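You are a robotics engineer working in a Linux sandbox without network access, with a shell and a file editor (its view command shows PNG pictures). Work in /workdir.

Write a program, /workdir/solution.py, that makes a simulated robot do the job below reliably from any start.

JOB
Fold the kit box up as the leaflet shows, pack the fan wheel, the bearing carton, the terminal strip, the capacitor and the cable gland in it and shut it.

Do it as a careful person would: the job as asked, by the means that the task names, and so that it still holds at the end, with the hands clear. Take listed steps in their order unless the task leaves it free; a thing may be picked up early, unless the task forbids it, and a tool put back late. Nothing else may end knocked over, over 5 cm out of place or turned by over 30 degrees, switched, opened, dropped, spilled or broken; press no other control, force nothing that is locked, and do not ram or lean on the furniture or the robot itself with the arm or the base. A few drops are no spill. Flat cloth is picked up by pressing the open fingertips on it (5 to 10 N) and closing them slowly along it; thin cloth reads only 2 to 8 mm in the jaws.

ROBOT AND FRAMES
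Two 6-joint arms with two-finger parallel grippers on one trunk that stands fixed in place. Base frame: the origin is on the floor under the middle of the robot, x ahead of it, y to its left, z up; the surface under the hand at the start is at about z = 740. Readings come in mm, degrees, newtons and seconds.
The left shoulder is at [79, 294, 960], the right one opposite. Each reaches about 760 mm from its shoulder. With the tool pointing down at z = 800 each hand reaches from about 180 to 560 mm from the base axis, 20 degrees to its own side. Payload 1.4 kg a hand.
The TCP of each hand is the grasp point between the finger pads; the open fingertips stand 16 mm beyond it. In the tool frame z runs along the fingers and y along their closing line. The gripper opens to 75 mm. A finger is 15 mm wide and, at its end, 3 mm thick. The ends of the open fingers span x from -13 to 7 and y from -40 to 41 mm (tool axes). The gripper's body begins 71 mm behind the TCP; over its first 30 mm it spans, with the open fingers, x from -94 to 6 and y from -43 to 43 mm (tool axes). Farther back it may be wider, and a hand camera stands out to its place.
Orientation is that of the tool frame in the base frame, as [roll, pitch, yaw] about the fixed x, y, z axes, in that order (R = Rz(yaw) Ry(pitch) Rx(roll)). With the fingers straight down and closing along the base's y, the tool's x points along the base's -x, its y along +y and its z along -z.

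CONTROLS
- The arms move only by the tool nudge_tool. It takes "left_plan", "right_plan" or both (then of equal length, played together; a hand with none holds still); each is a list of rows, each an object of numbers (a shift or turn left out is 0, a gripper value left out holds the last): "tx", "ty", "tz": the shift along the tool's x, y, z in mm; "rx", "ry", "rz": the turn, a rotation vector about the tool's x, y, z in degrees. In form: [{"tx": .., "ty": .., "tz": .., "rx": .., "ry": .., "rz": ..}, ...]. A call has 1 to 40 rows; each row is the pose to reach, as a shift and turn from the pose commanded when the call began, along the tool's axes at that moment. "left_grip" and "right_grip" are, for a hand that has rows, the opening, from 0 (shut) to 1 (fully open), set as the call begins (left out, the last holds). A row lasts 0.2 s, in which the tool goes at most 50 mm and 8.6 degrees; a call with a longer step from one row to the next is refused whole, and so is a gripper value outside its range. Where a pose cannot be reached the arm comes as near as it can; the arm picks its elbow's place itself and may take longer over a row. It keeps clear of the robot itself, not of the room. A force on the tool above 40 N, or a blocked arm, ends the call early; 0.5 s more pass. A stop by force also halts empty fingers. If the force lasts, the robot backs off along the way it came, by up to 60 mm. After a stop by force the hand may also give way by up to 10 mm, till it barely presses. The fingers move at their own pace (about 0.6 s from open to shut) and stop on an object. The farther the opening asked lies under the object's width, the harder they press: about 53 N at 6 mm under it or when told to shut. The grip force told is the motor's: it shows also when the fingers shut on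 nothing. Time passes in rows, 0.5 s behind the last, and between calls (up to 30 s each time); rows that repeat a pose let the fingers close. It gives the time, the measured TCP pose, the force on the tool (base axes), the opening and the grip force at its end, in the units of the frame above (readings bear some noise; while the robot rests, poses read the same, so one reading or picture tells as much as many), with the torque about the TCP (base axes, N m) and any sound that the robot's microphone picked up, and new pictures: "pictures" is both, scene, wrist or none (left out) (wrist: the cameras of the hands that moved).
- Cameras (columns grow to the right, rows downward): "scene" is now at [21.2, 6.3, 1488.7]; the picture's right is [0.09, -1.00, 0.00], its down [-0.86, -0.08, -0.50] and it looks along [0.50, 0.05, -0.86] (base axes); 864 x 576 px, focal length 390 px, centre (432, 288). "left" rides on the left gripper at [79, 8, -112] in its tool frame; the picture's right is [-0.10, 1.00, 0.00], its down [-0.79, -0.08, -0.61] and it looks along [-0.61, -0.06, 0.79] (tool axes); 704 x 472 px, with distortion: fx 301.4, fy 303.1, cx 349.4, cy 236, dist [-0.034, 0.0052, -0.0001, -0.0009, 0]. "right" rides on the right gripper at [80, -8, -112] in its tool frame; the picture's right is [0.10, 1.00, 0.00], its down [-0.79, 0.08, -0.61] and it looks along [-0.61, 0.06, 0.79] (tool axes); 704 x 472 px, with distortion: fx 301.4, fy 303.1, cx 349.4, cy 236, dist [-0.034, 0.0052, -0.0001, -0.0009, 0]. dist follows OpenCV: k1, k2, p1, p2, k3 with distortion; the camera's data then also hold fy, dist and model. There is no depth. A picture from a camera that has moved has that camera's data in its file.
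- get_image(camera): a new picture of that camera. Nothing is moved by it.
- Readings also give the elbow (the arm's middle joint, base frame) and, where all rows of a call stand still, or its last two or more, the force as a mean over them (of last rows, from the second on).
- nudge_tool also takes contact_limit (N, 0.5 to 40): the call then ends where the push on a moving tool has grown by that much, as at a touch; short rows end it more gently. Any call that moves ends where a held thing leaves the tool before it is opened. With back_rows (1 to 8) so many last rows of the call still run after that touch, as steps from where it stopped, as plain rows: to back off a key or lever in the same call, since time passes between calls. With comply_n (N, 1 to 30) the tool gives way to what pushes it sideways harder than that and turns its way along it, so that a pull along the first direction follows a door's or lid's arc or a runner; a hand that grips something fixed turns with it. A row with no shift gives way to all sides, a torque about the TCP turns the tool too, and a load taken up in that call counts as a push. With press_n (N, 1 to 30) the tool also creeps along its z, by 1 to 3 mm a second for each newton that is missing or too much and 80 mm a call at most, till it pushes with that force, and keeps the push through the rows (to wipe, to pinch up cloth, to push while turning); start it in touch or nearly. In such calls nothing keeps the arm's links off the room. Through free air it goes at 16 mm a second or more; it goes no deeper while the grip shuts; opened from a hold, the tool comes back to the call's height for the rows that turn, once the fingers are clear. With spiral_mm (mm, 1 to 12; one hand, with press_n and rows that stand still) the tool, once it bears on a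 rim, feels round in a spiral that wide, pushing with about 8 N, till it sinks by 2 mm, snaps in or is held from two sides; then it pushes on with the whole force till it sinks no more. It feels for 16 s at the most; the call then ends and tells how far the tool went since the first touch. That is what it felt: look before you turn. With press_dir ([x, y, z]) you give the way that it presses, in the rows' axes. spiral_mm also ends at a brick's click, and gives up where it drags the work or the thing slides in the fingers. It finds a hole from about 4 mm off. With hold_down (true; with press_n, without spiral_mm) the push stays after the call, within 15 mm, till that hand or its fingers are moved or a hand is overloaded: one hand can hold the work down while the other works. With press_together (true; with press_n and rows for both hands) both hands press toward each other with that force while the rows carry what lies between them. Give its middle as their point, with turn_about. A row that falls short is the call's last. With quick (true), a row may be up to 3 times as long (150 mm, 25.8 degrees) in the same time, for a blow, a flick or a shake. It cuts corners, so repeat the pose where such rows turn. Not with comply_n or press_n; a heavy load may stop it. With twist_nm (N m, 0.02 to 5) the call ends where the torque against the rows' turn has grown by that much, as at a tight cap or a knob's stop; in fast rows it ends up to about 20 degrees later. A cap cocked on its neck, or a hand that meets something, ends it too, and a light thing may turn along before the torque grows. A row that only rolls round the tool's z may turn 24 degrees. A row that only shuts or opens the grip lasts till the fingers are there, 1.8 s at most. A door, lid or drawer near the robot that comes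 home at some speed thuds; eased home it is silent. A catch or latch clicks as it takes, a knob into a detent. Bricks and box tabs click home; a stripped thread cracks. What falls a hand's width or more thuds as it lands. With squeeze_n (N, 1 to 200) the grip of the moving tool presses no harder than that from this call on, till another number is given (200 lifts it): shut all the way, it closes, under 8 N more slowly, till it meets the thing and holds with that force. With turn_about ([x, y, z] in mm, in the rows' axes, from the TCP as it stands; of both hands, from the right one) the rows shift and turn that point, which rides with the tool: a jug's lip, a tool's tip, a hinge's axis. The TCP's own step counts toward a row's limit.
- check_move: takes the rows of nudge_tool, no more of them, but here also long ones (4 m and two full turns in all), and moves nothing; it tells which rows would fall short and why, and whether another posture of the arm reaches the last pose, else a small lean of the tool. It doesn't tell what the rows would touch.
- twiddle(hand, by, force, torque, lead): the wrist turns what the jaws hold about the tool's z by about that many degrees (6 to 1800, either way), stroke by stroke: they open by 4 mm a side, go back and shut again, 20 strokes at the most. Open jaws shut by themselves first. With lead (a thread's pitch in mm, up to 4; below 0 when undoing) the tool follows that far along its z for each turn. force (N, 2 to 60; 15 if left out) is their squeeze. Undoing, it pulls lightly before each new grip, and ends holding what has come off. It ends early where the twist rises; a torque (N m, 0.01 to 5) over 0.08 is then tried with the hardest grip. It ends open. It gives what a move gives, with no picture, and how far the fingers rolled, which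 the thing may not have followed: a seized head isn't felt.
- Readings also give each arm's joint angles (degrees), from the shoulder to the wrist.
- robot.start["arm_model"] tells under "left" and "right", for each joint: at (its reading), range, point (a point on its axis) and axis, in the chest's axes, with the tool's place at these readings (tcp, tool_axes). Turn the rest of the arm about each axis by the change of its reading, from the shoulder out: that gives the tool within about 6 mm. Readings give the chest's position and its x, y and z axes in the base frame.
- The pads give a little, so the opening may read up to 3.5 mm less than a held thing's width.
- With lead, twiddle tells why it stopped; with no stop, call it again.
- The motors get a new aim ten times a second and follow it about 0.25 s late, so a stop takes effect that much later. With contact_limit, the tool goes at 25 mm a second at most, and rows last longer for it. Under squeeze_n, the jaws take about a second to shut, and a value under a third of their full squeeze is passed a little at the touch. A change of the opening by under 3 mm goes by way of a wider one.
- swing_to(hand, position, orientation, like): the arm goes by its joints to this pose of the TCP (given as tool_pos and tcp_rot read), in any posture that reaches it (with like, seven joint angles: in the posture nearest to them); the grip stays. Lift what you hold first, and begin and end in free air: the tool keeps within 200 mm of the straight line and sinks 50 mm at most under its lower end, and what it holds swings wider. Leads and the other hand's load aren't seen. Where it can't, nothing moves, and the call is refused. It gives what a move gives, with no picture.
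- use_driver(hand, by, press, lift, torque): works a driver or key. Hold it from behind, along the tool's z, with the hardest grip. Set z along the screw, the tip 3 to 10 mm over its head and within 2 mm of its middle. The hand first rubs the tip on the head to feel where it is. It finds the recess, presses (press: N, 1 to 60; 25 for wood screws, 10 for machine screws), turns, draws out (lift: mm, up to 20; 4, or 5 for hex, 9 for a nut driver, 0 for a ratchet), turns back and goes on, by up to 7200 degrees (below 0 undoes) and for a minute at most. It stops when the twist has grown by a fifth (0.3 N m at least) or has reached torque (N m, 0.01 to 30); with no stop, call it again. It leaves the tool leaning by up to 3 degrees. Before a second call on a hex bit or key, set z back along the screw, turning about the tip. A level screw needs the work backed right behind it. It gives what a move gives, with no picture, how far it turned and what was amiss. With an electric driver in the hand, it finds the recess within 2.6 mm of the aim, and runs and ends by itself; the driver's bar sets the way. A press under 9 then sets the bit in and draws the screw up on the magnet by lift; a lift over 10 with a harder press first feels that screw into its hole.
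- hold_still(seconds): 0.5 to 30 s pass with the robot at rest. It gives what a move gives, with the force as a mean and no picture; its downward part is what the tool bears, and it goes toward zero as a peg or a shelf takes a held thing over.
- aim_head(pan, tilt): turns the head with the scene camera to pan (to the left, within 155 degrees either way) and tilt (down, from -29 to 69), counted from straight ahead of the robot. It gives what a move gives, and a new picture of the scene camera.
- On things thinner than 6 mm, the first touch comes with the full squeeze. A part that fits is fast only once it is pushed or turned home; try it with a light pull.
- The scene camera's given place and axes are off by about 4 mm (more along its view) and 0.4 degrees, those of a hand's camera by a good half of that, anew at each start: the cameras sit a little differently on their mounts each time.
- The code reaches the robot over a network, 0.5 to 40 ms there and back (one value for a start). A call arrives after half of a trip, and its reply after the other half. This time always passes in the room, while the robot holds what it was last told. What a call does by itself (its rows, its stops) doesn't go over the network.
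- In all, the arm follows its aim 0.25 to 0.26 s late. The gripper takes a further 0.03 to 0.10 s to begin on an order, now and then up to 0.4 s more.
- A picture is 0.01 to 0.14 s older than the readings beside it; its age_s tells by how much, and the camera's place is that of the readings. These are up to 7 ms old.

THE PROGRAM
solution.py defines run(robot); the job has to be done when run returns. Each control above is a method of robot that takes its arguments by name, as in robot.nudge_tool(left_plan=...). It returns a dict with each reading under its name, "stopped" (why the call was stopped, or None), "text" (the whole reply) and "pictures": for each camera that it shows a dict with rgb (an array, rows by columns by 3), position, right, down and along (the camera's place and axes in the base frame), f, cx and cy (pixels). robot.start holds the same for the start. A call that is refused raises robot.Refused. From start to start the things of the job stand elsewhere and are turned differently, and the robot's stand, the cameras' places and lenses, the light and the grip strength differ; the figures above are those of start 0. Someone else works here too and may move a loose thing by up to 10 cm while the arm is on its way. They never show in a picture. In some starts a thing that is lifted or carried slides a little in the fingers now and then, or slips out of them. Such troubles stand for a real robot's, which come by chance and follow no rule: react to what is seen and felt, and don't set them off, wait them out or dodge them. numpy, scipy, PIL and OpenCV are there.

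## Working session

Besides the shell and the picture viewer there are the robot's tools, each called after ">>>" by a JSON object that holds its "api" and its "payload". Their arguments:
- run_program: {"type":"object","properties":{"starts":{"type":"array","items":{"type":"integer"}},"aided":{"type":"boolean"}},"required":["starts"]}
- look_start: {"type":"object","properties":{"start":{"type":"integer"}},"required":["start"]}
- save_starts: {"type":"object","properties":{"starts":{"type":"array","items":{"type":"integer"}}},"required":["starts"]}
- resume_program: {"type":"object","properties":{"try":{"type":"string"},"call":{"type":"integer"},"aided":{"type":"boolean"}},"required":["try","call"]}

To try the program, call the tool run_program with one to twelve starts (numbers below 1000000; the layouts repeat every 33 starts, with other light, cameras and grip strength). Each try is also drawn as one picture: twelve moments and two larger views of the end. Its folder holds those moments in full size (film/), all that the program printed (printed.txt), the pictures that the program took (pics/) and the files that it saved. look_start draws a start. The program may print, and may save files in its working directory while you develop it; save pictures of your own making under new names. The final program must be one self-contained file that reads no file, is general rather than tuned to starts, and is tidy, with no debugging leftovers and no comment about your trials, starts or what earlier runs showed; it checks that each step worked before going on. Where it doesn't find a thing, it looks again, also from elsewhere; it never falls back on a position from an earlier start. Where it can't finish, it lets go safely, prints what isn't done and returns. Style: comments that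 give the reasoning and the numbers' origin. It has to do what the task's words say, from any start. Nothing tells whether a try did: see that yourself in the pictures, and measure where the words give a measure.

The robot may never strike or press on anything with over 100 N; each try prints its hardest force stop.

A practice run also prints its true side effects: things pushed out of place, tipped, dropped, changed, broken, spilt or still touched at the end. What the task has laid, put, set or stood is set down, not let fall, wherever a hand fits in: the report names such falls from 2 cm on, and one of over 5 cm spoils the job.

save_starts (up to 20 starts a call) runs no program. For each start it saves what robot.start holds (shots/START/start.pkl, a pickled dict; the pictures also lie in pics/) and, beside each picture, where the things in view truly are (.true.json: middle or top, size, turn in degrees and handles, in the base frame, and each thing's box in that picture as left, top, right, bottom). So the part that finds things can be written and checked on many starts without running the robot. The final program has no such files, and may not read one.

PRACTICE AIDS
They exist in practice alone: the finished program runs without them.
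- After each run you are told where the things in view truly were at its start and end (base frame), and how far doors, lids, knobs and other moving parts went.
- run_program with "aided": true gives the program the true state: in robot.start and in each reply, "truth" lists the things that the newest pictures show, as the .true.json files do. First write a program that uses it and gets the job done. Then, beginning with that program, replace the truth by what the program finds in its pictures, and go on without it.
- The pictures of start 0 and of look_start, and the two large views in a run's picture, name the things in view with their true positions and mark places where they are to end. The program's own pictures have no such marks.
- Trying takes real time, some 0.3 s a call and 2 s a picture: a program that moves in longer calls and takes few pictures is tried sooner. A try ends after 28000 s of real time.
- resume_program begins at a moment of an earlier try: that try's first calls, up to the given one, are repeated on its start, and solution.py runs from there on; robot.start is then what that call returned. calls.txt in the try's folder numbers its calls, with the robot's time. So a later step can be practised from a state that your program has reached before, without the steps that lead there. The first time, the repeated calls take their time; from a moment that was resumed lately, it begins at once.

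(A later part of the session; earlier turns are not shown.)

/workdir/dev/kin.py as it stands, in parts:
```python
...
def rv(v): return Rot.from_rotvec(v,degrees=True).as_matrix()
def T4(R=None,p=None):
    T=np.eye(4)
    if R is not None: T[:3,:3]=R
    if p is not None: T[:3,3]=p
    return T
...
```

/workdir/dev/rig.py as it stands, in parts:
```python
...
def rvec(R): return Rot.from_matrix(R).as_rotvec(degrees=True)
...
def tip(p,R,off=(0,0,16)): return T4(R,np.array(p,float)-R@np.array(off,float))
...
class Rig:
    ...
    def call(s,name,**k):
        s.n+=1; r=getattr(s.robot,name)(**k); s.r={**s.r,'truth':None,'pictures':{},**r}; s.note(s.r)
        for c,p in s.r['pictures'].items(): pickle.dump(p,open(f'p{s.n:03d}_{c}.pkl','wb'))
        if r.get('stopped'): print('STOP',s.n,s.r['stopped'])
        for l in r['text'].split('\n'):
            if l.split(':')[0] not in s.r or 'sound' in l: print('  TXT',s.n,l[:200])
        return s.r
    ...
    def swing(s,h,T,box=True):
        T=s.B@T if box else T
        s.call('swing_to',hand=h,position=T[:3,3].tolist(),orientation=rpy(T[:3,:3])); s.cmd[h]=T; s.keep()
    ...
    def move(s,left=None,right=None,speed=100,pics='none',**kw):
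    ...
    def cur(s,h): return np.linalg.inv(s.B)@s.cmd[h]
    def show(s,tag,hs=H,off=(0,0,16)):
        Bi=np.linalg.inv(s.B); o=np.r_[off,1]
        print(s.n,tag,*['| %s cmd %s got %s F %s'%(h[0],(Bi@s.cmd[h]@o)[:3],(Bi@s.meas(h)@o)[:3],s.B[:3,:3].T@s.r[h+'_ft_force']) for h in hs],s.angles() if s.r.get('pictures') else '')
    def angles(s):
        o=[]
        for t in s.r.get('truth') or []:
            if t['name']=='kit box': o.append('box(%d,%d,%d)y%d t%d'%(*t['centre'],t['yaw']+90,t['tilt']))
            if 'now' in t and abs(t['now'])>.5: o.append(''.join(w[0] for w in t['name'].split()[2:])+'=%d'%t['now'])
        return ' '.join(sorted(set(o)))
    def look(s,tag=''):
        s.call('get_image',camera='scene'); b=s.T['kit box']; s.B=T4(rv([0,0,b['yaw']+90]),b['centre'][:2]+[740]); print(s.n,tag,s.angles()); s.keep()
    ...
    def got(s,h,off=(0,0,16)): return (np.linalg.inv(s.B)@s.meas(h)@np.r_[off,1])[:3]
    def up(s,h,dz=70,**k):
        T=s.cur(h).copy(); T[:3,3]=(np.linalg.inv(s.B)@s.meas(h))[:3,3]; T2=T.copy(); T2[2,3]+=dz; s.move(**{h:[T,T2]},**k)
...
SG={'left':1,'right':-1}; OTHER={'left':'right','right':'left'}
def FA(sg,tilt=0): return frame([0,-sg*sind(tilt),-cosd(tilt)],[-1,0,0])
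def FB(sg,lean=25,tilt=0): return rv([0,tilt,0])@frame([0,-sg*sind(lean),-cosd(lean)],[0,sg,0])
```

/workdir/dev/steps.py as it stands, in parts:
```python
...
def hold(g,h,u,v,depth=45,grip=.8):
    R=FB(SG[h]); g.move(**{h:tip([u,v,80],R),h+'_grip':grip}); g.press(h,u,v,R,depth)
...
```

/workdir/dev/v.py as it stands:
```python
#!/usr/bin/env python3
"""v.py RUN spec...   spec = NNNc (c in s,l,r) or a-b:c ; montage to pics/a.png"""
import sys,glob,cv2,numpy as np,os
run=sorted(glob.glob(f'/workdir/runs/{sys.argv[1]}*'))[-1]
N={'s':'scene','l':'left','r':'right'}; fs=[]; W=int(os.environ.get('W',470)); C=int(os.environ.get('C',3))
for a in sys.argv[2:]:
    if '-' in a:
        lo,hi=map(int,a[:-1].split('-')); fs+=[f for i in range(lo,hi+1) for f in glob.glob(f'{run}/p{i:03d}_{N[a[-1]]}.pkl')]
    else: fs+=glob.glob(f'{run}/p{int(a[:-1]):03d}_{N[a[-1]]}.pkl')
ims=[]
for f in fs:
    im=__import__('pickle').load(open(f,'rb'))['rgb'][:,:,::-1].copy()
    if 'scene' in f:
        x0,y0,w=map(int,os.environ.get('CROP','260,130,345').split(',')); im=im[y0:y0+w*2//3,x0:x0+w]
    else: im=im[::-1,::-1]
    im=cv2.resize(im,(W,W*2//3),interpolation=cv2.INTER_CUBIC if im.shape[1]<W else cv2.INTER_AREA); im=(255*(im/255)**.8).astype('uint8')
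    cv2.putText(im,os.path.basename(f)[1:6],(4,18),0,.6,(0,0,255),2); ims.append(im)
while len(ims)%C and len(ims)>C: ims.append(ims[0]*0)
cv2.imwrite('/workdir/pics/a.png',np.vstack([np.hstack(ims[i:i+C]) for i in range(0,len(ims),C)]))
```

View /workdir/pics/a.png

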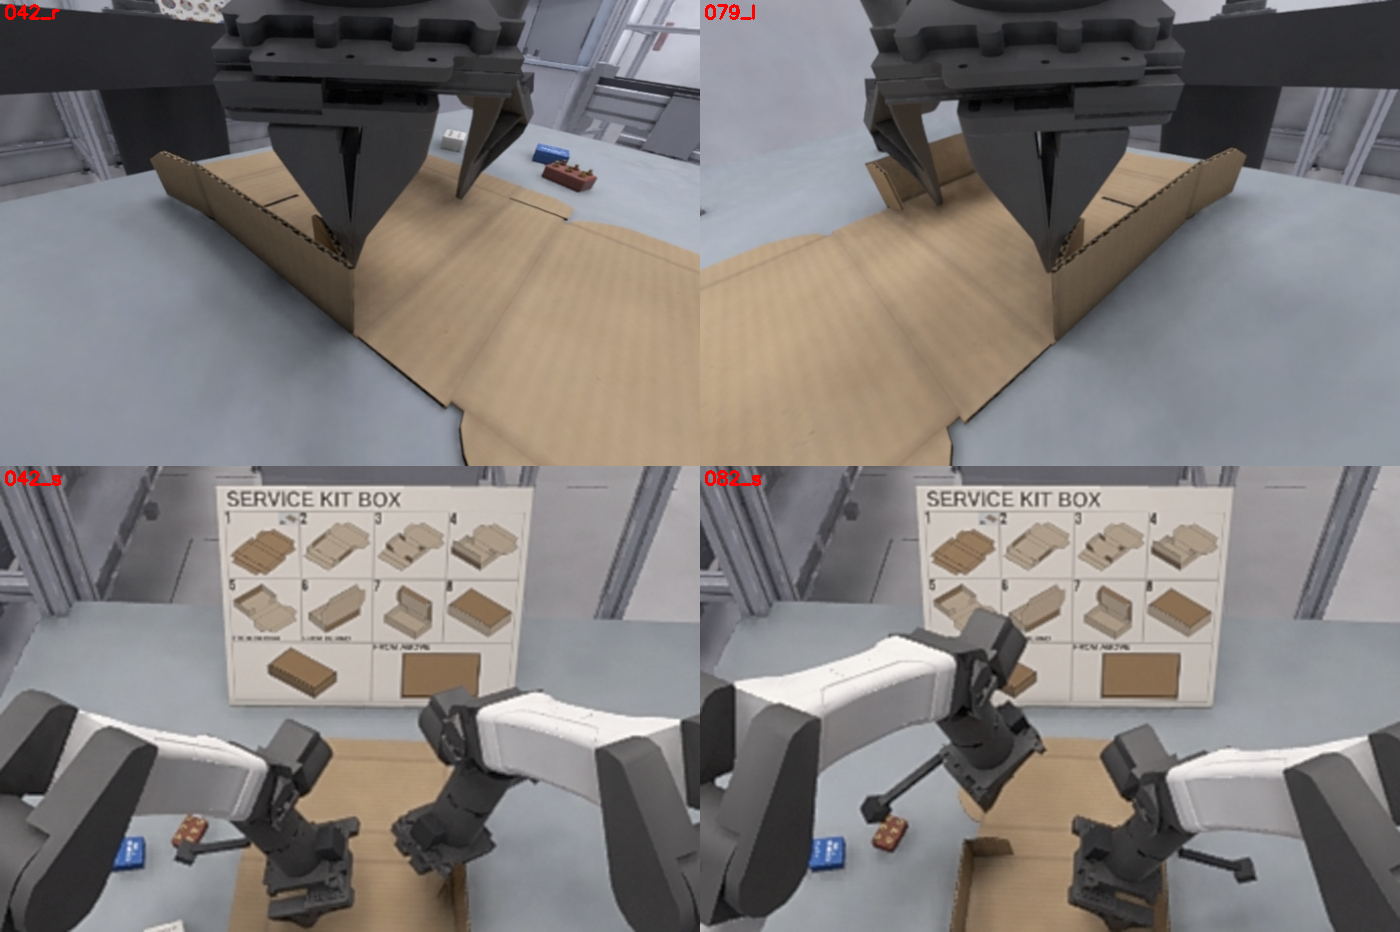

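```bash
cd /workdir; cat >> dev/steps.py <<'E'
def front(g,h='right'):
    sg=SG[h]; o=OTHER[h]; hold(g,o,20,-sg*60,45,.4)
    def go(pts,speed=40,gap=0,**k): g.move(**{h:[tip([u-gap/2,sg*60,z],FB(sg,l,-t)) for u,z,t,l in pts]},speed=speed,**k)
    g.swing(h,tip([-185,sg*60,90],FB(sg,0)))
    go([(-185,15,0,0)],150,**{h+'_grip':0}); go([(-185,-4,0,0),(-112,-4,0,0)]); g.show('preload',[h])
    go([(-112,30,0,0)],30,pics='scene'); g.show('lift',[h])
    go([(-100,55,0,0)],30,pics='scene'); g.show('lift',[h])
    go([(-80,75,0,0)],30,pics='both'); g.show('lift',[h])
    go([(-185,70,0,0),(-185,15,20,0)],100); g.look('rest')
E
cat > solution.py <<'E'
import sys; sys.path.insert(0,'/workdir/dev')
from steps import *
def run(robot):
    g=Rig(robot,('025',114))
    g.move(left=tip([-45,60,-15],FB(1)),speed=40);g.move(left=tip([-85,60,-15],FB(1)),speed=40); g.up('left'); g.look()
    front(g)
E
cat > /tmp/n.sh <<'E'
E
```

```text
(no output)
```

>>> {"api": "resume_program", "payload": {"try": "025_start3", "call": 114, "aided": true}}

```text
start 3: the program ran to its end; ended at 289 s after 15 calls; force stops 0; side effects: kit box is still touched; picture: runs/026_start3/film.png
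truly, at the start (base frame, mm): kit box middle [462.0, 6.0, 741.0], turned -89.0 degrees; fan wheel middle [411.0, -340.0, 749.0], turned -49.0 degrees; kit box inside top [463.0, 6.0, 743.0], turned -89.0 degrees; bearing carton middle [491.0, 304.0, 748.0], turned -169.0 degrees; terminal strip middle [527.0, 231.0, 751.0], turned -17.0 degrees; capacitor middle [379.0, 235.0, 749.0], turned 110.0 degrees; cable gland middle [660.0, -314.0, 751.0], turned -69.0 degrees; kit box right front ear middle [372.0, -129.0, 741.0], turned to -0.0 degrees (shut 90.0, open 0.0); kit box inner wall middle [321.0, 4.0, 741.0], turned to -0.0 degrees (shut 90.0, open 0.0); kit box wall top middle [347.0, 4.0, 741.0], turned to -0.0 degrees (shut 90.0, open 0.0); kit box front wall middle [372.0, 5.0, 741.0], turned to -0.0 degrees (shut 90.0, open 0.0); kit box right side middle [464.0, -128.0, 741.0], turned to 0.0 degrees (shut 90.0, open 0.0); kit box right back ear middle [553.0, -126.0, 741.0], turned to 0.0 degrees (shut 90.0, open 0.0); kit box left front ear middle [368.0, 139.0, 741.0], turned to -0.0 degrees (shut 90.0, open 0.0); kit box back wall middle [551.0, 8.0, 741.0], turned to -0.0 degrees (shut 90.0, open 0.0); kit box left side middle [459.0, 140.0, 741.0], turned to 0.0 degrees (shut 90.0, open 0.0)
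truly, at the end (base frame, mm): kit box middle [425.0, -7.0, 741.0], turned -87.0 degrees; fan wheel middle [411.0, -340.0, 749.0], turned -49.0 degrees; kit box inside top [427.0, -7.0, 743.0], turned -87.0 degrees; bearing carton middle [491.0, 304.0, 748.0], turned -169.0 degrees; terminal strip middle [527.0, 231.0, 751.0], turned -17.0 degrees; capacitor middle [325.0, 315.0, 749.0], turned 119.0 degrees; cable gland middle [660.0, -314.0, 751.0], turned -69.0 degrees; kit box left back ear middle [485.0, 83.0, 765.0], turned to 87.0 degrees (shut 90.0, open 0.0); kit box left side middle [419.0, 105.0, 764.0], turned to 86.8 degrees (shut 90.0, open 0.0); kit box inner wall middle [285.0, -15.0, 742.0], turned to -0.0 degrees (shut 90.0, open 0.0); kit box back wall middle [514.0, -3.0, 741.0], turned to 0.1 degrees (shut 90.0, open 0.0); kit box left front ear middle [349.0, 74.0, 766.0], turned to 72.8 degrees (shut 90.0, open 0.0); kit box wall top middle [310.0, -14.0, 742.0], turned to 0.0 degrees (shut 90.0, open 0.0); kit box front wall middle [336.0, -12.0, 742.0], turned to 0.1 degrees (shut 90.0, open 0.0); kit box right front ear middle [360.0, -96.0, 765.0], turned to 76.6 degrees (shut 90.0, open 0.0); kit box right back ear middle [493.0, -91.0, 765.0], turned to 90.0 degrees (shut 90.0, open 0.0)
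truly, parts that move: kit box right front ear turns from 90 (shut) to 0 (open) degrees: -0 at the start, -9.6 to 131.9 on the way, 76.6 at the end; kit box inner wall turns from 90 (shut) to 0 (open) degrees: -0 at the start, -0 to -0 on the way, -0 at the end; kit box wall top turns from 90 (shut) to 0 (open) degrees: -0 at the start, -0 to -0 on the way, 0 at the end; kit box front wall turns from 90 (shut) to 0 (open) degrees: -0 at the start, -0 to 0.1 on the way, 0.1 at the end; kit box right side turns from 90 (shut) to 0 (open) degrees: 0 at the start, 0 to 92.1 on the way, 87.5 at the end; kit box right back ear turns from 90 (shut) to 0 (open) degrees: 0 at the start, 0 to 90.2 on the way, 90 at the end; kit box left front ear turns from 90 (shut) to 0 (open) degrees: -0 at the start, -8.2 to 126 on the way, 72.8 at the end; kit box back wall turns from 90 (shut) to 0 (open) degrees: -0 at the start, -0 to 0.1 on the way, 0.1 at the end
118  box(422,-4,742)y3 t0 lbe=87 lfe=72 ls=86 rbe=90 rfe=76 rs=87
124 preload | r cmd [-112.  -60.   -4.] got [-175.3  -61.6   -3.4] F [-12.1   3.    1.9] 
125 lift | r cmd [-112.  -60.   30.] got [-115.3  -59.    28. ] F [-0.4  0.8  0. ] box(425,-7,741)y3 t0 lbe=87 lfe=72 ls=86 rfe=76 rs=87
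126 lift | r cmd [-100.  -60.   55.] got [-102.8  -58.7   51.7] F [-1.1 -0.3 -0.5] box(425,-7,741)y3 t0 lbe=87 lfe=72 ls=86 rfe=76 rs=87
127 lift | r cmd [-80. -60.  75.] got [-81.6 -57.9  75.5] F [-0.5  0.2  0. ] box(425,-7,741)y3 t0 lbe=87 lfe=72 ls=86 rfe=76 rs=87
129 rest box(425,-7,741)y3 t0 lbe=87 lfe=72 ls=86 rbe=90 rfe=76
```

```bash
cd /workdir; python3 - <<'E'
import pickle,numpy as np
for f,pts in (('runs/024_start3/p042_right.pkl',[(10,22),(10,95),(200,20),(200,85)]),('runs/024_start3/p079_left.pkl',[(690,20),(690,92),(500,25),(500,85)])):
    c=pickle.load(open(f,'rb')); print(np.round(c['position']))
    for x,y in pts:
        X=704-x*704/700; Y=472-y*472/466
        a=(X-c['cx'])/c['f']; b=(Y-c['cy'])/c['fy']; r=1+.034*(a*a+b*b)
        d=np.array(c['right'])*a*r+np.array(c['down'])*b*r+np.array(c['along'])
        print([np.round(c['position']+d*(xx-c['position'][0])/d[0]) for xx in (150,170)])
E
```

```text
[ 549. -176.  859.]
[array([ 150., -157.,  851.]), array([ 170., -158.,  851.])]
[array([ 150., -177.,  796.]), array([ 170., -177.,  799.])]
[array([150.,   1., 863.]), array([170.,  -8., 863.])]
[array([150., -10., 796.]), array([170., -19., 800.])]
[547. 196. 857.]
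[array([150., 161., 853.]), array([170., 162., 853.])]
[array([150., 180., 800.]), array([170., 181., 803.])]
[array([150.,  -1., 859.]), array([170.,   9., 859.])]
[array([150.,  10., 796.]), array([170.,  19., 799.])]
```

```bash
cd /workdir; cat > solution.py <<'E'
import sys; sys.path.insert(0,'/workdir/dev')
from steps import *
def run(robot):
    g=Rig(robot,('025',114))
    g.up('left'); g.look()
    front(g)
E
sed -i 's/-185/-178/g' dev/steps.py
```

```text
(no output)
```

>>> {"api": "resume_program", "payload": {"try": "025_start3", "call": 114, "aided": true}}

```text
start 3: the program ran to its end; ended at 285 s after 13 calls; force stops 0; side effects: kit box is still touched; picture: runs/027_start3/film.png
truly, at the start (base frame, mm): kit box middle [462.0, 6.0, 741.0], turned -89.0 degrees; fan wheel middle [411.0, -340.0, 749.0], turned -49.0 degrees; kit box inside top [463.0, 6.0, 743.0], turned -89.0 degrees; bearing carton middle [491.0, 304.0, 748.0], turned -169.0 degrees; terminal strip middle [527.0, 231.0, 751.0], turned -17.0 degrees; capacitor middle [379.0, 235.0, 749.0], turned 110.0 degrees; cable gland middle [660.0, -314.0, 751.0], turned -69.0 degrees; kit box right front ear middle [372.0, -129.0, 741.0], turned to -0.0 degrees (shut 90.0, open 0.0); kit box inner wall middle [321.0, 4.0, 741.0], turned to -0.0 degrees (shut 90.0, open 0.0); kit box wall top middle [347.0, 4.0, 741.0], turned to -0.0 degrees (shut 90.0, open 0.0); kit box front wall middle [372.0, 5.0, 741.0], turned to -0.0 degrees (shut 90.0, open 0.0); kit box right side middle [464.0, -128.0, 741.0], turned to 0.0 degrees (shut 90.0, open 0.0); kit box right back ear middle [553.0, -126.0, 741.0], turned to 0.0 degrees (shut 90.0, open 0.0);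 kit box left front ear middle [368.0, 139.0, 741.0], turned to -0.0 degrees (shut 90.0, open 0.0); kit box back wall middle [551.0, 8.0, 741.0], turned to -0.0 degrees (shut 90.0, open 0.0); kit box left side middle [459.0, 140.0, 741.0], turned to 0.0 degrees (shut 90.0, open 0.0)
truly, at the end (base frame, mm): kit box middle [468.0, 2.0, 741.0], turned -86.0 degrees; fan wheel middle [411.0, -340.0, 749.0], turned -49.0 degrees; kit box inside top [470.0, 2.0, 743.0], turned -86.0 degrees; bearing carton middle [491.0, 304.0, 748.0], turned -169.0 degrees; terminal strip middle [527.0, 231.0, 751.0], turned -17.0 degrees; capacitor middle [325.0, 315.0, 749.0], turned 119.0 degrees; cable gland middle [660.0, -314.0, 751.0], turned -69.0 degrees; kit box left back ear middle [527.0, 93.0, 765.0], turned to 86.9 degrees (shut 90.0, open 0.0); kit box left side middle [461.0, 114.0, 764.0], turned to 86.8 degrees (shut 90.0, open 0.0); kit box inner wall middle [328.0, -8.0, 743.0], turned to 1.2 degrees (shut 90.0, open 0.0); kit box back wall middle [557.0, 8.0, 741.0], turned to 0.1 degrees (shut 90.0, open 0.0); kit box left front ear middle [391.0, 82.0, 765.0], turned to 72.8 degrees (shut 90.0, open 0.0); kit box wall top middle [353.0, -6.0, 742.0], turned to 1.0 degrees (shut 90.0, open 0.0); kit box front wall middle [379.0, -4.0, 742.0], turned to 0.2 degrees (shut 90.0, open 0.0); kit box right front ear middle [404.0, -87.0, 765.0], turned to 76.5 degrees (shut 90.0, open 0.0); kit box right back ear middle [537.0, -81.0, 765.0], turned to 89.8 degrees (shut 90.0, open 0.0)
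truly, parts that move: kit box right front ear turns from 90 (shut) to 0 (open) degrees: -0 at the start, -0 to 76.7 on the way, 76.5 at the end; kit box inner wall turns from 90 (shut) to 0 (open) degrees: -0 at the start, -0.1 to 1.2 on the way, 1.2 at the end; kit box wall top turns from 90 (shut) to 0 (open) degrees: -0 at the start, -0 to 1 on the way, 1 at the end; kit box front wall turns from 90 (shut) to 0 (open) degrees: -0 at the start, -0 to 0.2 on the way, 0.2 at the end; kit box right side turns from 90 (shut) to 0 (open) degrees: 0 at the start, 0 to 87.7 on the way, 87.6 at the end; kit box right back ear turns from 90 (shut) to 0 (open) degrees: 0 at the start, 0 to 90 on the way, 89.8 at the end; kit box left front ear turns from 90 (shut) to 0 (open) degrees: -0 at the start, -0 to 73 on the way, 72.8 at the end; kit box back wall turns from 90 (shut) to 0 (open) degrees: -0 at the start, -0 to 0.1 on the way, 0.1 at the end
116  box(449,9,741)y0 t0 lbe=87 lfe=73 ls=86 rbe=90 rfe=76 rs=87
122 preload | r cmd [-112.  -60.   -4.] got [-150.7  -68.4    1.9] F [-5.  -0.9  4.2] 
123 lift | r cmd [-112.  -60.   30.] got [-119.1  -60.6   28.7] F [ 1.1  0.9 -0.3] box(468,2,741)y4 t0 iw=1 lbe=86 lfe=72 ls=86 rbe=89 rfe=76 wt=1
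124 lift | r cmd [-100.  -60.   55.] got [-104.4  -59.6   50.5] F [ 1.  -0.4  0.5] box(468,2,741)y4 t0 iw=1 lbe=86 lfe=72 ls=86 rfe=76 rs=87 wt=1
125 lift | r cmd [-80. -60.  75.] got [-81.5 -57.5  75.6] F [-0.6 -0.2  0.4] box(468,2,741)y4 t0 iw=1 lbe=86 lfe=72 ls=86 rfe=76 rs=87 wt=1
127 rest box(468,2,741)y4 t0 iw=1 lbe=86 lfe=72 ls=86 rbe=89 rfe=76 wt=1
```

```bash
cd /workdir; cat > solution.py <<'E'
import sys; sys.path.insert(0,'/workdir/dev')
from steps import *
def run(robot):
    g=Rig(robot,('025',114))
    g.up('left'); g.look(); h='right'; sg=-1
    hold(g,'left',10,-15,65,.8); g.show('hold',['left'])
    g.swing(h,tip([-178,-20,90],FB(sg,0)))
    for face,t,pre in (('in',5,25),('in',5,45),('in',15,25),('in',30,25),('out',0,25),('out',0,45),('out',10,25),('out',10,45),('out',20,35)):
        off=(0,20,16) if face=='in' else (0,-2.7,16)
        R=FB(sg,0,-t)
        def go(pts,speed=40,**k): g.move(**{h:[tip([u,-20,z],R,off) for u,z in pts]},speed=speed,**k)
        go([(-170,15)],100,right_grip=40/75 if face=='in' else 0); go([(-170,-4),(-162+pre,-4)]); a=g.got(h,off)
        go([(-162+pre,22)],30,pics='scene'); print(face,t,pre,a,g.got(h,off),g.angles()[:18],[g.T['kit box '+n]['now'] for n in ('front wall','wall top','inner wall')])
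        go([(-162+pre,2),(-175,2),(-175,15)],60); b=g.T['kit box']; g.B=T4(rv([0,0,b['yaw']+90]),b['centre'][:2]+[740])
    print(FB(sg,0,-10))
E
```

```text
(no output)
```

>>> {"api": "resume_program", "payload": {"try": "025_start3", "call": 114, "aided": true}}

```text
start 3: the program crashed; ended at 275 s after 6 calls; force stops 0; side effects: kit box is still touched; picture: runs/028_start3/film.png
truly, at the start (base frame, mm): kit box middle [462.0, 6.0, 741.0], turned -89.0 degrees; fan wheel middle [411.0, -340.0, 749.0], turned -49.0 degrees; kit box inside top [463.0, 6.0, 743.0], turned -89.0 degrees; bearing carton middle [491.0, 304.0, 748.0], turned -169.0 degrees; terminal strip middle [527.0, 231.0, 751.0], turned -17.0 degrees; capacitor middle [379.0, 235.0, 749.0], turned 110.0 degrees; cable gland middle [660.0, -314.0, 751.0], turned -69.0 degrees; kit box right front ear middle [372.0, -129.0, 741.0], turned to -0.0 degrees (shut 90.0, open 0.0); kit box inner wall middle [321.0, 4.0, 741.0], turned to -0.0 degrees (shut 90.0, open 0.0); kit box wall top middle [347.0, 4.0, 741.0], turned to -0.0 degrees (shut 90.0, open 0.0); kit box front wall middle [372.0, 5.0, 741.0], turned to -0.0 degrees (shut 90.0, open 0.0); kit box right side middle [464.0, -128.0, 741.0], turned to 0.0 degrees (shut 90.0, open 0.0); kit box right back ear middle [553.0, -126.0, 741.0], turned to 0.0 degrees (shut 90.0, open 0.0); kit box left front ear middle [368.0, 139.0, 741.0], turned to -0.0 degrees (shut 90.0, open 0.0); kit box back wall middle [551.0, 8.0, 741.0], turned to -0.0 degrees (shut 90.0, open 0.0); kit box left side middle [459.0, 140.0, 741.0], turned to 0.0 degrees (shut 90.0, open 0.0)
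truly, at the end (base frame, mm): kit box middle [452.0, 5.0, 741.0], turned -90.0 degrees; fan wheel middle [411.0, -340.0, 749.0], turned -49.0 degrees; kit box inside top [453.0, 5.0, 743.0], turned -90.0 degrees; bearing carton middle [491.0, 304.0, 748.0], turned -169.0 degrees; terminal strip middle [527.0, 231.0, 751.0], turned -17.0 degrees; cable gland middle [660.0, -314.0, 751.0], turned -69.0 degrees; kit box back wall middle [541.0, 6.0, 741.0], turned to 0.1 degrees (shut 90.0, open 0.0); kit box right side middle [452.0, -107.0, 764.0], turned to 87.6 degrees (shut 90.0, open 0.0); kit box right back ear middle [515.0, -82.0, 765.0], turned to 90.0 degrees (shut 90.0, open 0.0); kit box left back ear middle [516.0, 93.0, 765.0], turned to 87.0 degrees (shut 90.0, open 0.0); kit box front wall middle [362.0, 5.0, 742.0], turned to 0.1 degrees (shut 90.0, open 0.0); kit box right front ear middle [382.0, -80.0, 765.0], turned to 76.7 degrees (shut 90.0, open 0.0); kit box left side middle [451.0, 118.0, 764.0], turned to 86.9 degrees (shut 90.0, open 0.0); kit box left front ear middle [380.0, 90.0, 765.0], turned to 72.9 degrees (shut 90.0, open 0.0); kit box wall top middle [336.0, 5.0, 742.0], turned to 0.0 degrees (shut 90.0, open 0.0); kit box lid middle [625.0, 6.0, 742.0], turned to -0.1 degrees (shut 90.0, open 0.0)
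truly, parts that move: kit box right front ear turns from 90 (shut) to 0 (open) degrees: -0 at the start, -0 to 76.7 on the way, 76.7 at the end; kit box inner wall turns from 90 (shut) to 0 (open) degrees: -0 at the start, -0 to -0 on the way, -0 at the end; kit box wall top turns from 90 (shut) to 0 (open) degrees: -0 at the start, -0 to -0 on the way, 0 at the end; kit box front wall turns from 90 (shut) to 0 (open) degrees: -0 at the start, -0 to 0.1 on the way, 0.1 at the end; kit box right side turns from 90 (shut) to 0 (open) degrees: 0 at the start, 0 to 87.7 on the way, 87.6 at the end; kit box right back ear turns from 90 (shut) to 0 (open) degrees: 0 at the start, 0 to 90 on the way, 90 at the end; kit box left front ear turns from 90 (shut) to 0 (open) degrees: -0 at the start, -0 to 73 on the way, 72.9 at the end; kit box back wall turns from 90 (shut) to 0 (open) degrees: -0 at the start, -0 to 0.1 on the way, 0.1 at the end
116  box(449,9,741)y0 t0 lbe=87 lfe=73 ls=86 rbe=90 rfe=76 rs=87
119 hold | l cmd [ 10. -15. -62.] got [ 15.3 -19.6   3. ] F [-4.1  7.4 22.9] 
Traceback (most recent call last):
  File "solution.py", line 7, in run
    g.swing(h,tip([-178,-20,90],FB(sg,0)))
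    ~~~~~~~^^^^^^^^^^^^^^^^^^^^^^^^^^^^^^^
  File "/workdir/dev/rig.py", line 40, in swing
    s.call('swing_to',hand=h,position=T[:3,3].tolist(),orientation=rpy(T[:3,:3])); s.cmd[h]=T; s.keep()
    ~~~~~~^^^^^^^^^^^^^^^^^^^^^^^^^^^^^^^^^^^^^^^^^^^^^^^^^^^^^^^^^^^^^^^^^^^^^^^
  File "/workdir/dev/rig.py", line 31, in call
    s.n+=1; r=getattr(s.robot,name)(**k); s.r={**s.r,'truth':None,'pictures':{},**r}; s.note(s.r)
              ~~~~~~~~~~~~~~~~~~~~~^^^^^
Refused: it found no way there; nothing moved
```

```bash
cd /workdir; python3 - <<'E'
s=open('solution.py').read()
a="    hold(g,'left',10,-15,65,.8); g.show('hold',['left'])\n"; b="    g.swing(h,tip([-178,-20,90],FB(sg,0)))\n"
s=s.replace(a+b,b+a); open('solution.py','w').write(s)
E
```

```text
(no output)
```

>>> {"api": "resume_program", "payload": {"try": "025_start3", "call": 114, "aided": true}}

```text
start 3: the program ran to its end; ended at 331 s after 42 calls; force stops 1, the hardest at 41 N; side effects: none; picture: runs/029_start3/film.png
truly, at the start (base frame, mm): kit box middle [462.0, 6.0, 741.0], turned -89.0 degrees; fan wheel middle [411.0, -340.0, 749.0], turned -49.0 degrees; kit box inside top [463.0, 6.0, 743.0], turned -89.0 degrees; bearing carton middle [491.0, 304.0, 748.0], turned -169.0 degrees; terminal strip middle [527.0, 231.0, 751.0], turned -17.0 degrees; capacitor middle [379.0, 235.0, 749.0], turned 110.0 degrees; cable gland middle [660.0, -314.0, 751.0], turned -69.0 degrees; kit box right front ear middle [372.0, -129.0, 741.0], turned to -0.0 degrees (shut 90.0, open 0.0); kit box inner wall middle [321.0, 4.0, 741.0], turned to -0.0 degrees (shut 90.0, open 0.0); kit box wall top middle [347.0, 4.0, 741.0], turned to -0.0 degrees (shut 90.0, open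 0.0); kit box front wall middle [372.0, 5.0, 741.0], turned to -0.0 degrees (shut 90.0, open 0.0); kit box right side middle [464.0, -128.0, 741.0], turned to 0.0 degrees (shut 90.0, open 0.0); kit box right back ear middle [553.0, -126.0, 741.0], turned to 0.0 degrees (shut 90.0, open 0.0); kit box left front ear middle [368.0, 139.0, 741.0], turned to -0.0 degrees (shut 90.0, open 0.0); kit box back wall middle [551.0, 8.0, 741.0], turned to -0.0 degrees (shut 90.0, open 0.0); kit box left side middle [459.0, 140.0, 741.0], turned to 0.0 degrees (shut 90.0, open 0.0)
truly, at the end (base frame, mm): kit box middle [539.0, 3.0, 742.0], turned -88.0 degrees; fan wheel middle [411.0, -340.0, 749.0], turned -49.0 degrees; kit box inside top [541.0, 3.0, 743.0], turned -88.0 degrees; terminal strip middle [527.0, 231.0, 751.0], turned -17.0 degrees; cable gland middle [660.0, -314.0, 751.0], turned -69.0 degrees; kit box front wall middle [450.0, 0.0, 742.0], turned to 0.0 degrees (shut 90.0, open 0.0); kit box inner wall middle [398.0, -1.0, 742.0], turned to 0.0 degrees (shut 90.0, open 0.0); kit box wall top middle [424.0, -1.0, 742.0], turned to -0.1 degrees (shut 90.0, open 0.0); kit box left front ear middle [465.0, 86.0, 766.0], turned to 72.7 degrees (shut 90.0, open 0.0); kit box right front ear middle [471.0, -84.0, 765.0], turned to 76.4 degrees (shut 90.0, open 0.0); kit box left side middle [536.0, 116.0, 764.0], turned to 86.7 degrees (shut 90.0, open 0.0); kit box right side middle [542.0, -110.0, 764.0], turned to 87.4 degrees (shut 90.0, open 0.0); kit box right back ear middle [605.0, -82.0, 765.0], turned to 89.9 degrees (shut 90.0, open 0.0); kit box left back ear middle [601.0, 92.0, 765.0], turned to 86.9 degrees (shut 90.0, open 0.0); kit box back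 wall middle [628.0, 5.0, 742.0], turned to -0.0 degrees (shut 90.0, open 0.0); kit box lid middle [712.0, 8.0, 742.0], turned to 0.0 degrees (shut 90.0, open 0.0)
truly, parts that move: kit box right front ear turns from 90 (shut) to 0 (open) degrees: -0 at the start, -0 to 76.7 on the way, 76.4 at the end; kit box inner wall turns from 90 (shut) to 0 (open) degrees: -0 at the start, -0 to 0.1 on the way, 0 at the end; kit box wall top turns from 90 (shut) to 0 (open) degrees: -0 at the start, -0.1 to -0 on the way, -0.1 at the end; kit box front wall turns from 90 (shut) to 0 (open) degrees: -0 at the start, -0 to -0 on the way, 0 at the end; kit box right side turns from 90 (shut) to 0 (open) degrees: 0 at the start, 0 to 87.7 on the way, 87.4 at the end; kit box right back ear turns from 90 (shut) to 0 (open) degrees: 0 at the start, 0 to 90 on the way, 89.9 at the end; kit box left front ear turns from 90 (shut) to 0 (open) degrees: -0 at the start, -0 to 73 on the way, 72.7 at the end; kit box back wall turns from 90 (shut) to 0 (open) degrees: -0 at the start, -0 to -0 on the way, -0 at the end
116  box(449,9,741)y0 t0 lbe=87 lfe=73 ls=86 rbe=90 rfe=76 rs=87
120 hold | l cmd [ 10. -15. -62.] got [ 11.1 -15.7  26.7] F [0.  0.4 0. ] 
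in 5 25 [-143.3  -17.7    2.5] [-141.7  -19.6   17.9] box(468,8,742)y0 t [-0.0, -0.0, 0.1]
in 5 45 [-126.8  -18.7    2.4] [-126.6  -18.8    2.7] box(501,7,742)y0 t [-0.0, -0.1, 0.1]
in 15 25 [-165.8  -16.1    1.5] [-165.6  -16.1    2.9] box(501,7,742)y0 t [-0.0, -0.1, 0.1]
in 30 25 [-165.5  -15.9    2.4] [-141.6  -19.2    4. ] box(520,2,742)y2 t [0.0, -0.1, 0.0]
out 0 25 [-183.4  -10.5    0.8] [-183.4  -10.5    1. ] box(539,3,741)y2 t [0.0, -0.1, 0.0]
out 0 45 [-183.5  -10.4   -0.6] [-183.4  -10.4   -0.5] box(539,3,741)y2 t [0.0, -0.1, 0.0]
STOP 146 stopped in row 4 (right hand): the force on the tool passed its limit at 41 N (the readings are from after the stop); the commanded pose is now the measured one
out 10 25 [-189.8  -11.6    3.3] [-155.1  -18.7    7. ] box(540,3,742)y2 t [0.0, -0.1, 0.0]
out 10 45 [-170.7  -19.5    1.7] [-170.7  -19.5    1.8] box(539,3,742)y2 t [0.0, -0.1, 0.0]
out 20 35 [-171.1  -19.     2. ] [-171.   -19.     3.1] box(539,3,742)y2 t [0.0, -0.1, 0.0]
[[ 0.  -1.   0.2]
 [-1.   0.   0. ]
 [ 0.  -0.2 -1. ]]
```

```bash
cd /workdir; cat >> dev/rig.py <<'E'
def rows(g,h,Ts):
    o=[]
    for T in Ts:
        d=np.linalg.inv(g.cmd[h])@g.B@T; o.append(dict(zip(('tx','ty','tz','rx','ry','rz'),map(float,np.r_[d[:3,3],rvec(d[:3,:3])]))))
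    return o
E
cat > solution.py <<'E'
import sys; sys.path.insert(0,'/workdir/dev')
from steps import *
def run(robot):
    g=Rig(robot,('029',119)); 
    T=g.cur('left')
    r=robot.check_move(left_plan=rows(g,'left',[tip([10,-15,z],FB(1)) for z in (20,0,-20,-60)])); print(r.keys(),r['text'])
    g.show('x'); print(g.r['text'])
    g.call('get_image',camera='scene'); g.call('get_image',camera='left'); g.call('get_image',camera='right')
E
```

```text
(no output)
```

>>> {"api": "resume_program", "payload": {"try": "029_start3", "call": 119}}

```text
start 3: the program ran to its end; ended at 273 s after 4 calls; force stops 0; side effects: none; picture: runs/030_start3/film.png
truly, at the start (base frame, mm): kit box middle [462.0, 6.0, 741.0], turned -89.0 degrees; fan wheel middle [411.0, -340.0, 749.0], turned -49.0 degrees; kit box inside top [463.0, 6.0, 743.0], turned -89.0 degrees; bearing carton middle [491.0, 304.0, 748.0], turned -169.0 degrees; terminal strip middle [527.0, 231.0, 751.0], turned -17.0 degrees; capacitor middle [379.0, 235.0, 749.0], turned 110.0 degrees; cable gland middle [660.0, -314.0, 751.0], turned -69.0 degrees; kit box right front ear middle [372.0, -129.0, 741.0], turned to -0.0 degrees (shut 90.0, open 0.0); kit box inner wall middle [321.0, 4.0, 741.0], turned to -0.0 degrees (shut 90.0, open 0.0); kit box wall top middle [347.0, 4.0, 741.0], turned to -0.0 degrees (shut 90.0, open 0.0); kit box front wall middle [372.0, 5.0, 741.0], turned to -0.0 degrees (shut 90.0, open 0.0); kit box right side middle [464.0, -128.0, 741.0], turned to 0.0 degrees (shut 90.0, open 0.0); kit box right back ear middle [553.0, -126.0, 741.0], turned to 0.0 degrees (shut 90.0, open 0.0); kit box left front ear middle [368.0, 139.0, 741.0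], turned to -0.0 degrees (shut 90.0, open 0.0); kit box back wall middle [551.0, 8.0, 741.0], turned to -0.0 degrees (shut 90.0, open 0.0); kit box left side middle [459.0, 140.0, 741.0], turned to 0.0 degrees (shut 90.0, open 0.0)
truly, at the end (base frame, mm): kit box middle [449.0, 9.0, 741.0], turned -90.0 degrees; fan wheel middle [411.0, -340.0, 749.0], turned -49.0 degrees; kit box inside top [451.0, 9.0, 743.0], turned -90.0 degrees; bearing carton middle [491.0, 304.0, 748.0], turned -169.0 degrees; terminal strip middle [527.0, 231.0, 751.0], turned -17.0 degrees; cable gland middle [660.0, -314.0, 751.0], turned -69.0 degrees; kit box back wall middle [538.0, 9.0, 742.0], turned to 0.0 degrees (shut 90.0, open 0.0); kit box right back ear middle [512.0, -78.0, 765.0], turned to 90.0 degrees (shut 90.0, open 0.0); kit box left back ear middle [514.0, 96.0, 765.0], turned to 87.0 degrees (shut 90.0, open 0.0); kit box inner wall middle [309.0, 8.0, 742.0], turned to -0.0 degrees (shut 90.0, open 0.0); kit box right side middle [449.0, -104.0, 764.0], turned to 87.7 degrees (shut 90.0, open 0.0); kit box front wall middle [360.0, 8.0, 742.0], turned to 0.0 degrees (shut 90.0, open 0.0); kit box right front ear middle [379.0, -76.0, 765.0], turned to 76.7 degrees (shut 90.0, open 0.0); kit box wall top middle [334.0, 8.0, 742.0], turned to 0.0 degrees (shut 90.0, open 0.0); kit box left side middle [449.0, 121.0, 764.0], turned to 86.9 degrees (shut 90.0, open 0.0); kit box left front ear middle [377.0, 94.0, 765.0], turned to 73.0 degrees (shut 90.0, open 0.0)
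truly, parts that move: kit box right front ear turns from 90 (shut) to 0 (open) degrees: -0 at the start, -0 to 76.7 on the way, 76.7 at the end; kit box inner wall turns from 90 (shut) to 0 (open) degrees: -0 at the start, -0 to -0 on the way, -0 at the end; kit box wall top turns from 90 (shut) to 0 (open) degrees: -0 at the start, -0 to -0 on the way, 0 at the end; kit box front wall turns from 90 (shut) to 0 (open) degrees: -0 at the start, -0 to -0 on the way, 0 at the end; kit box right side turns from 90 (shut) to 0 (open) degrees: 0 at the start, 0 to 87.7 on the way, 87.7 at the end; kit box right back ear turns from 90 (shut) to 0 (open) degrees: 0 at the start, 0 to 90 on the way, 90 at the end; kit box left front ear turns from 90 (shut) to 0 (open) degrees: -0 at the start, -0 to 73 on the way, 73 at the end; kit box back wall turns from 90 (shut) to 0 (open) degrees: -0 at the start, -0 to -0 on the way, 0 at the end
dict_keys(['stopped', 'text', 'left hand would fall short', 'pictures']) left hand would fall short: row 2, 3, 4 (row 2: the arm would meet the other arm; short by 11.0 mm and 0.0 degrees; no clear posture reaches the last pose from here; it does with the tool turned by [-30.0, 0.0, 0.0] degrees about the base axes)
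119 x | l cmd [ 10. -15.  12.] got [ 11.  -15.8  26.9] F [ 0.5 -0.2 -0.3] | r cmd [-178.  -20.   90.] got [-180.3  -19.9   86.3] F [0.5 0.2 0.4] 
clock: 272.5
left_tool_pos: [460.0, 0.0, 781.4]
left_tcp_rot: [179.8, 25.2, 89.7]
left_ft_force: [0.5, -0.2, -0.3]
left_wrist_torque: [0.0, 0.01, -0.05]
left_grip_width: 60.2
left_grip_force: 0.1
left_joint angles: [34.0, 52.7, 0.0, 73.9, 38.6, 69.3, -53.6]
left_elbow: [252.8, 172.3, 1119.2]
left hand out of reach, approached as far as the arm can: row 4 (row 4: the arm would meet the other arm; short by 10.0 mm and 0.0 degrees)
right_tool_pos: [268.8, -10.7, 842.3]
right_tcp_rot: [179.7, -0.6, -90.1]
right_ft_force: [0.5, 0.2, 0.4]
right_wrist_torque: [0.0, -0.05, -0.03]
right_grip_width: 0.0
right_grip_force: 37.8
right_joint angles: [57.9, 33.1, 0.0, 93.7, 53.8, 90.1, -31.9]
right_elbow: [149.1, -159.9, 1182.8]
left joints allow a turn about the tool's z of: [40.0, 0.0]
chest position: [0.1, 0.1, 960.1]
chest axes: [[1.0, 0.0, 0.0], [0.0, 1.0, 0.0], [0.0, 0.0, 1.0]]
head pan, tilt: [2.8, 52.3]
```

```bash
cd /workdir; CROP=200,100,450 W=520 python3 dev/v.py 030 120s 121l 122r
```

```text
(no output)
```

View /workdir/pics/a.png

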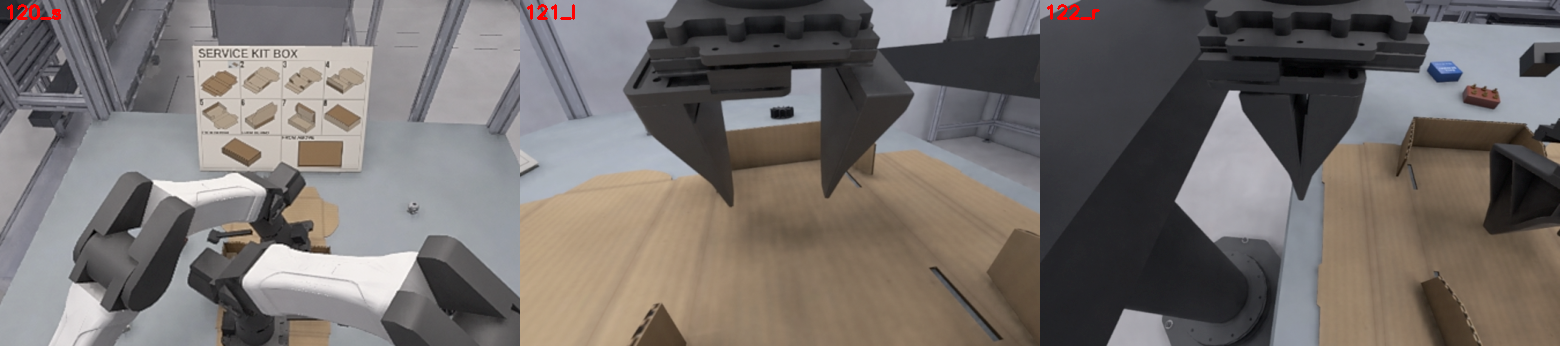

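```bash
cd /workdir; sed -i "s/if l.split(':')\[0\] not in s.r or 'sound' in l:/if l.split(':')[0] not in r or 'sound' in l or 'out of reach' in l:/" dev/rig.py; cat > solution.py <<'E'
import sys; sys.path.insert(0,'/workdir/dev')
from steps import *
def run(robot):
    g=Rig(robot,('023',11)); h='right'; sg=-1
    hold(g,'left',0,20,60,.8); g.show('hold',['left'])
    for face,t,pre in (('in',5,20),('in',5,35),('in',15,25),('in',30,25),('in',-3,25),('out',0,25),('out',0,45),('out',10,25),('out',10,45),('out',20,35),('out',-10,35)):
        w=20 if t>0 else 12
        off=(0,-w,16) if face=='in' else (0,2.7,16)
        R=FA(sg,t)
        def go(pts,speed=40,**k): g.move(**{h:[tip([0,-v,z],R,off) for v,z in pts]},speed=speed,**k)
        if t<0 and face=='in': continue
        go([(165,15)],100,right_grip=2*w/75 if face=='in' else 0); go([(165,-3),(156.5-pre,-3)]); a=g.got(h,off)
        go([(156.5-pre,20)],30,pics='scene'); print(face,t,pre,a,g.got(h,off),g.angles())
        go([(156.5-pre,2),(168,2),(168,15)],60); b=g.T['kit box']; g.B=T4(rv([0,0,b['yaw']+90]),b['centre'][:2]+[740])
    g.look()
E
```

```text
(no output)
```

>>> {"api": "resume_program", "payload": {"try": "023_start3", "call": 11, "aided": true}}

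```text
start 3: the program ran to its end; ended at 85 s after 44 calls; force stops 1, the hardest at 40 N; side effects: kit box is still touched; picture: runs/031_start3/film.png
truly, at the start (base frame, mm): kit box middle [462.0, 6.0, 741.0], turned -89.0 degrees; fan wheel middle [411.0, -340.0, 749.0], turned -49.0 degrees; kit box inside top [463.0, 6.0, 743.0], turned -89.0 degrees; bearing carton middle [491.0, 304.0, 748.0], turned -169.0 degrees; terminal strip middle [527.0, 231.0, 751.0], turned -17.0 degrees; capacitor middle [379.0, 235.0, 749.0], turned 110.0 degrees; cable gland middle [660.0, -314.0, 751.0], turned -69.0 degrees; kit box right front ear middle [372.0, -129.0, 741.0], turned to -0.0 degrees (shut 90.0, open 0.0); kit box inner wall middle [321.0, 4.0, 741.0], turned to -0.0 degrees (shut 90.0, open 0.0); kit box wall top middle [347.0, 4.0, 741.0], turned to -0.0 degrees (shut 90.0, open 0.0); kit box front wall middle [372.0, 5.0, 741.0], turned to -0.0 degrees (shut 90.0, open 0.0); kit box right side middle [464.0, -128.0, 741.0], turned to 0.0 degrees (shut 90.0, open 0.0); kit box right back ear middle [553.0, -126.0, 741.0], turned to 0.0 degrees (shut 90.0, open 0.0); kit box left front ear middle [368.0, 139.0, 741.0], turned to -0.0 degrees (shut 90.0, open 0.0); kit box back wall middle [551.0, 8.0, 741.0], turned to -0.0 degrees (shut 90.0, open 0.0); kit box left side middle [459.0, 140.0, 741.0], turned to 0.0 degrees (shut 90.0, open 0.0)
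truly, at the end (base frame, mm): kit box middle [436.0, 57.0, 741.0], turned -92.0 degrees; fan wheel middle [411.0, -340.0, 749.0], turned -49.0 degrees; kit box inside top [438.0, 57.0, 743.0], turned -92.0 degrees; bearing carton middle [491.0, 304.0, 748.0], turned -169.0 degrees; terminal strip middle [527.0, 231.0, 751.0], turned -17.0 degrees; capacitor middle [378.0, 243.0, 749.0], turned 106.0 degrees; cable gland middle [660.0, -314.0, 751.0], turned -69.0 degrees; kit box right side middle [432.0, -77.0, 741.0], turned to 0.0 degrees (shut 90.0, open 0.0); kit box back wall middle [525.0, 55.0, 741.0], turned to 0.0 degrees (shut 90.0, open 0.0); kit box front wall middle [347.0, 59.0, 742.0], turned to 0.0 degrees (shut 90.0, open 0.0); kit box right back ear middle [521.0, -79.0, 742.0], turned to 0.2 degrees (shut 90.0, open 0.0); kit box right front ear middle [340.0, -74.0, 742.0], turned to 0.1 degrees (shut 90.0, open 0.0); kit box wall top middle [321.0, 60.0, 742.0], turned to -0.0 degrees (shut 90.0, open 0.0); kit box inner wall middle [295.0, 61.0, 742.0], turned to -0.0 degrees (shut 90.0, open 0.0); kit box left side middle [440.0, 191.0, 742.0], turned to 0.2 degrees (shut 90.0, open 0.0); kit box lid middle [609.0, 52.0, 742.0], turned to 0.0 degrees (shut 90.0, open 0.0)
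truly, parts that move: kit box right front ear turns from 90 (shut) to 0 (open) degrees: -0 at the start, -0 to 0.1 on the way, 0.1 at the end; kit box inner wall turns from 90 (shut) to 0 (open) degrees: -0 at the start, -0 to -0 on the way, -0 at the end; kit box wall top turns from 90 (shut) to 0 (open) degrees: -0 at the start, -0 to -0 on the way, -0 at the end; kit box front wall turns from 90 (shut) to 0 (open) degrees: -0 at the start, -0 to 0.1 on the way, 0 at the end; kit box right side turns from 90 (shut) to 0 (open) degrees: 0 at the start, 0 to 8.6 on the way, 0 at the end; kit box right back ear turns from 90 (shut) to 0 (open) degrees: 0 at the start, 0 to 0.2 on the way, 0.2 at the end; kit box left front ear turns from 90 (shut) to 0 (open) degrees: -0 at the start, -0 to -0 on the way, 0 at the end; kit box back wall turns from 90 (shut) to 0 (open) degrees: -0 at the start, -0 to -0 on the way, 0 at the end
STOP 14 stopped in row 12 (left hand): the force on the tool passed its limit at 40 N (the readings are from after the stop); the commanded pose is now the measured one
14 hold | l cmd [ 0.4 17.8  6.9] got [ 0.4 17.8  6.9] F [ 0.5 -0.4 -0.5] 
in 5 20 [   1.7 -139.1    1.4] [  -0.1 -139.1   17. ] box(436,24,742)y0 t0
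in 5 35 [   1.  -138.4    1.3] [   1.  -126.6   17.7] box(437,37,741)y-2 t0 rs=1
in 15 25 [   2.3 -150.     0.5] [   1.7 -136.8   16.3] box(437,38,741)y-2 t0 rs=1
in 30 25 [   6.3 -148.6    0.8] [   1.7 -138.5   15.2] box(438,41,741)y-1 t0
out 0 25 [   1.6 -151.3    0.8] [   0.4 -136.4   17.5] box(437,42,742)y-1 t0 rs=1
out 0 45 [   1.9 -145.1    1. ] [   1.6 -143.6    9.3] box(437,48,741)y-2 t0 rs=8
out 10 25 [   2.8 -150.3    0.9] [  -0.1 -136.6   16.3] box(437,49,741)y-2 t0 rs=1
out 10 45 [   2.1 -145.9    0.8] [   1.6 -143.4    7.8] box(437,54,741)y-2 t0 rs=7
out 20 35 [   3.1 -149.5    1. ] [   0.3 -129.    14.4] box(437,58,741)y-2 t0 rs=1
  TXT 52 right hand out of reach, approached as far as the arm can: row 8 (row 8: the arm would meet the other arm; short by 6.0 mm and 0.0 degrees)
  TXT 53 right hand out of reach, approached as far as the arm can: row 2 (row 2: the arm would meet the other arm; short by 4.0 mm and 0.0 degrees)
out -10 35 [   0.5 -151.8    1.3] [   0.5 -150.7    4.1] box(436,57,742)y-2 t0 rs=2
55  box(436,57,741)y-2 t0
```

```bash
cd /workdir; sed -i "s/hold(g,'left',0,20,60,.8)/hold(g,'left',0,30,45,.8)/; s/,('out',-10,35)/,('in',5,50),('in',15,50)/" solution.py
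```

```text
(no output)
```

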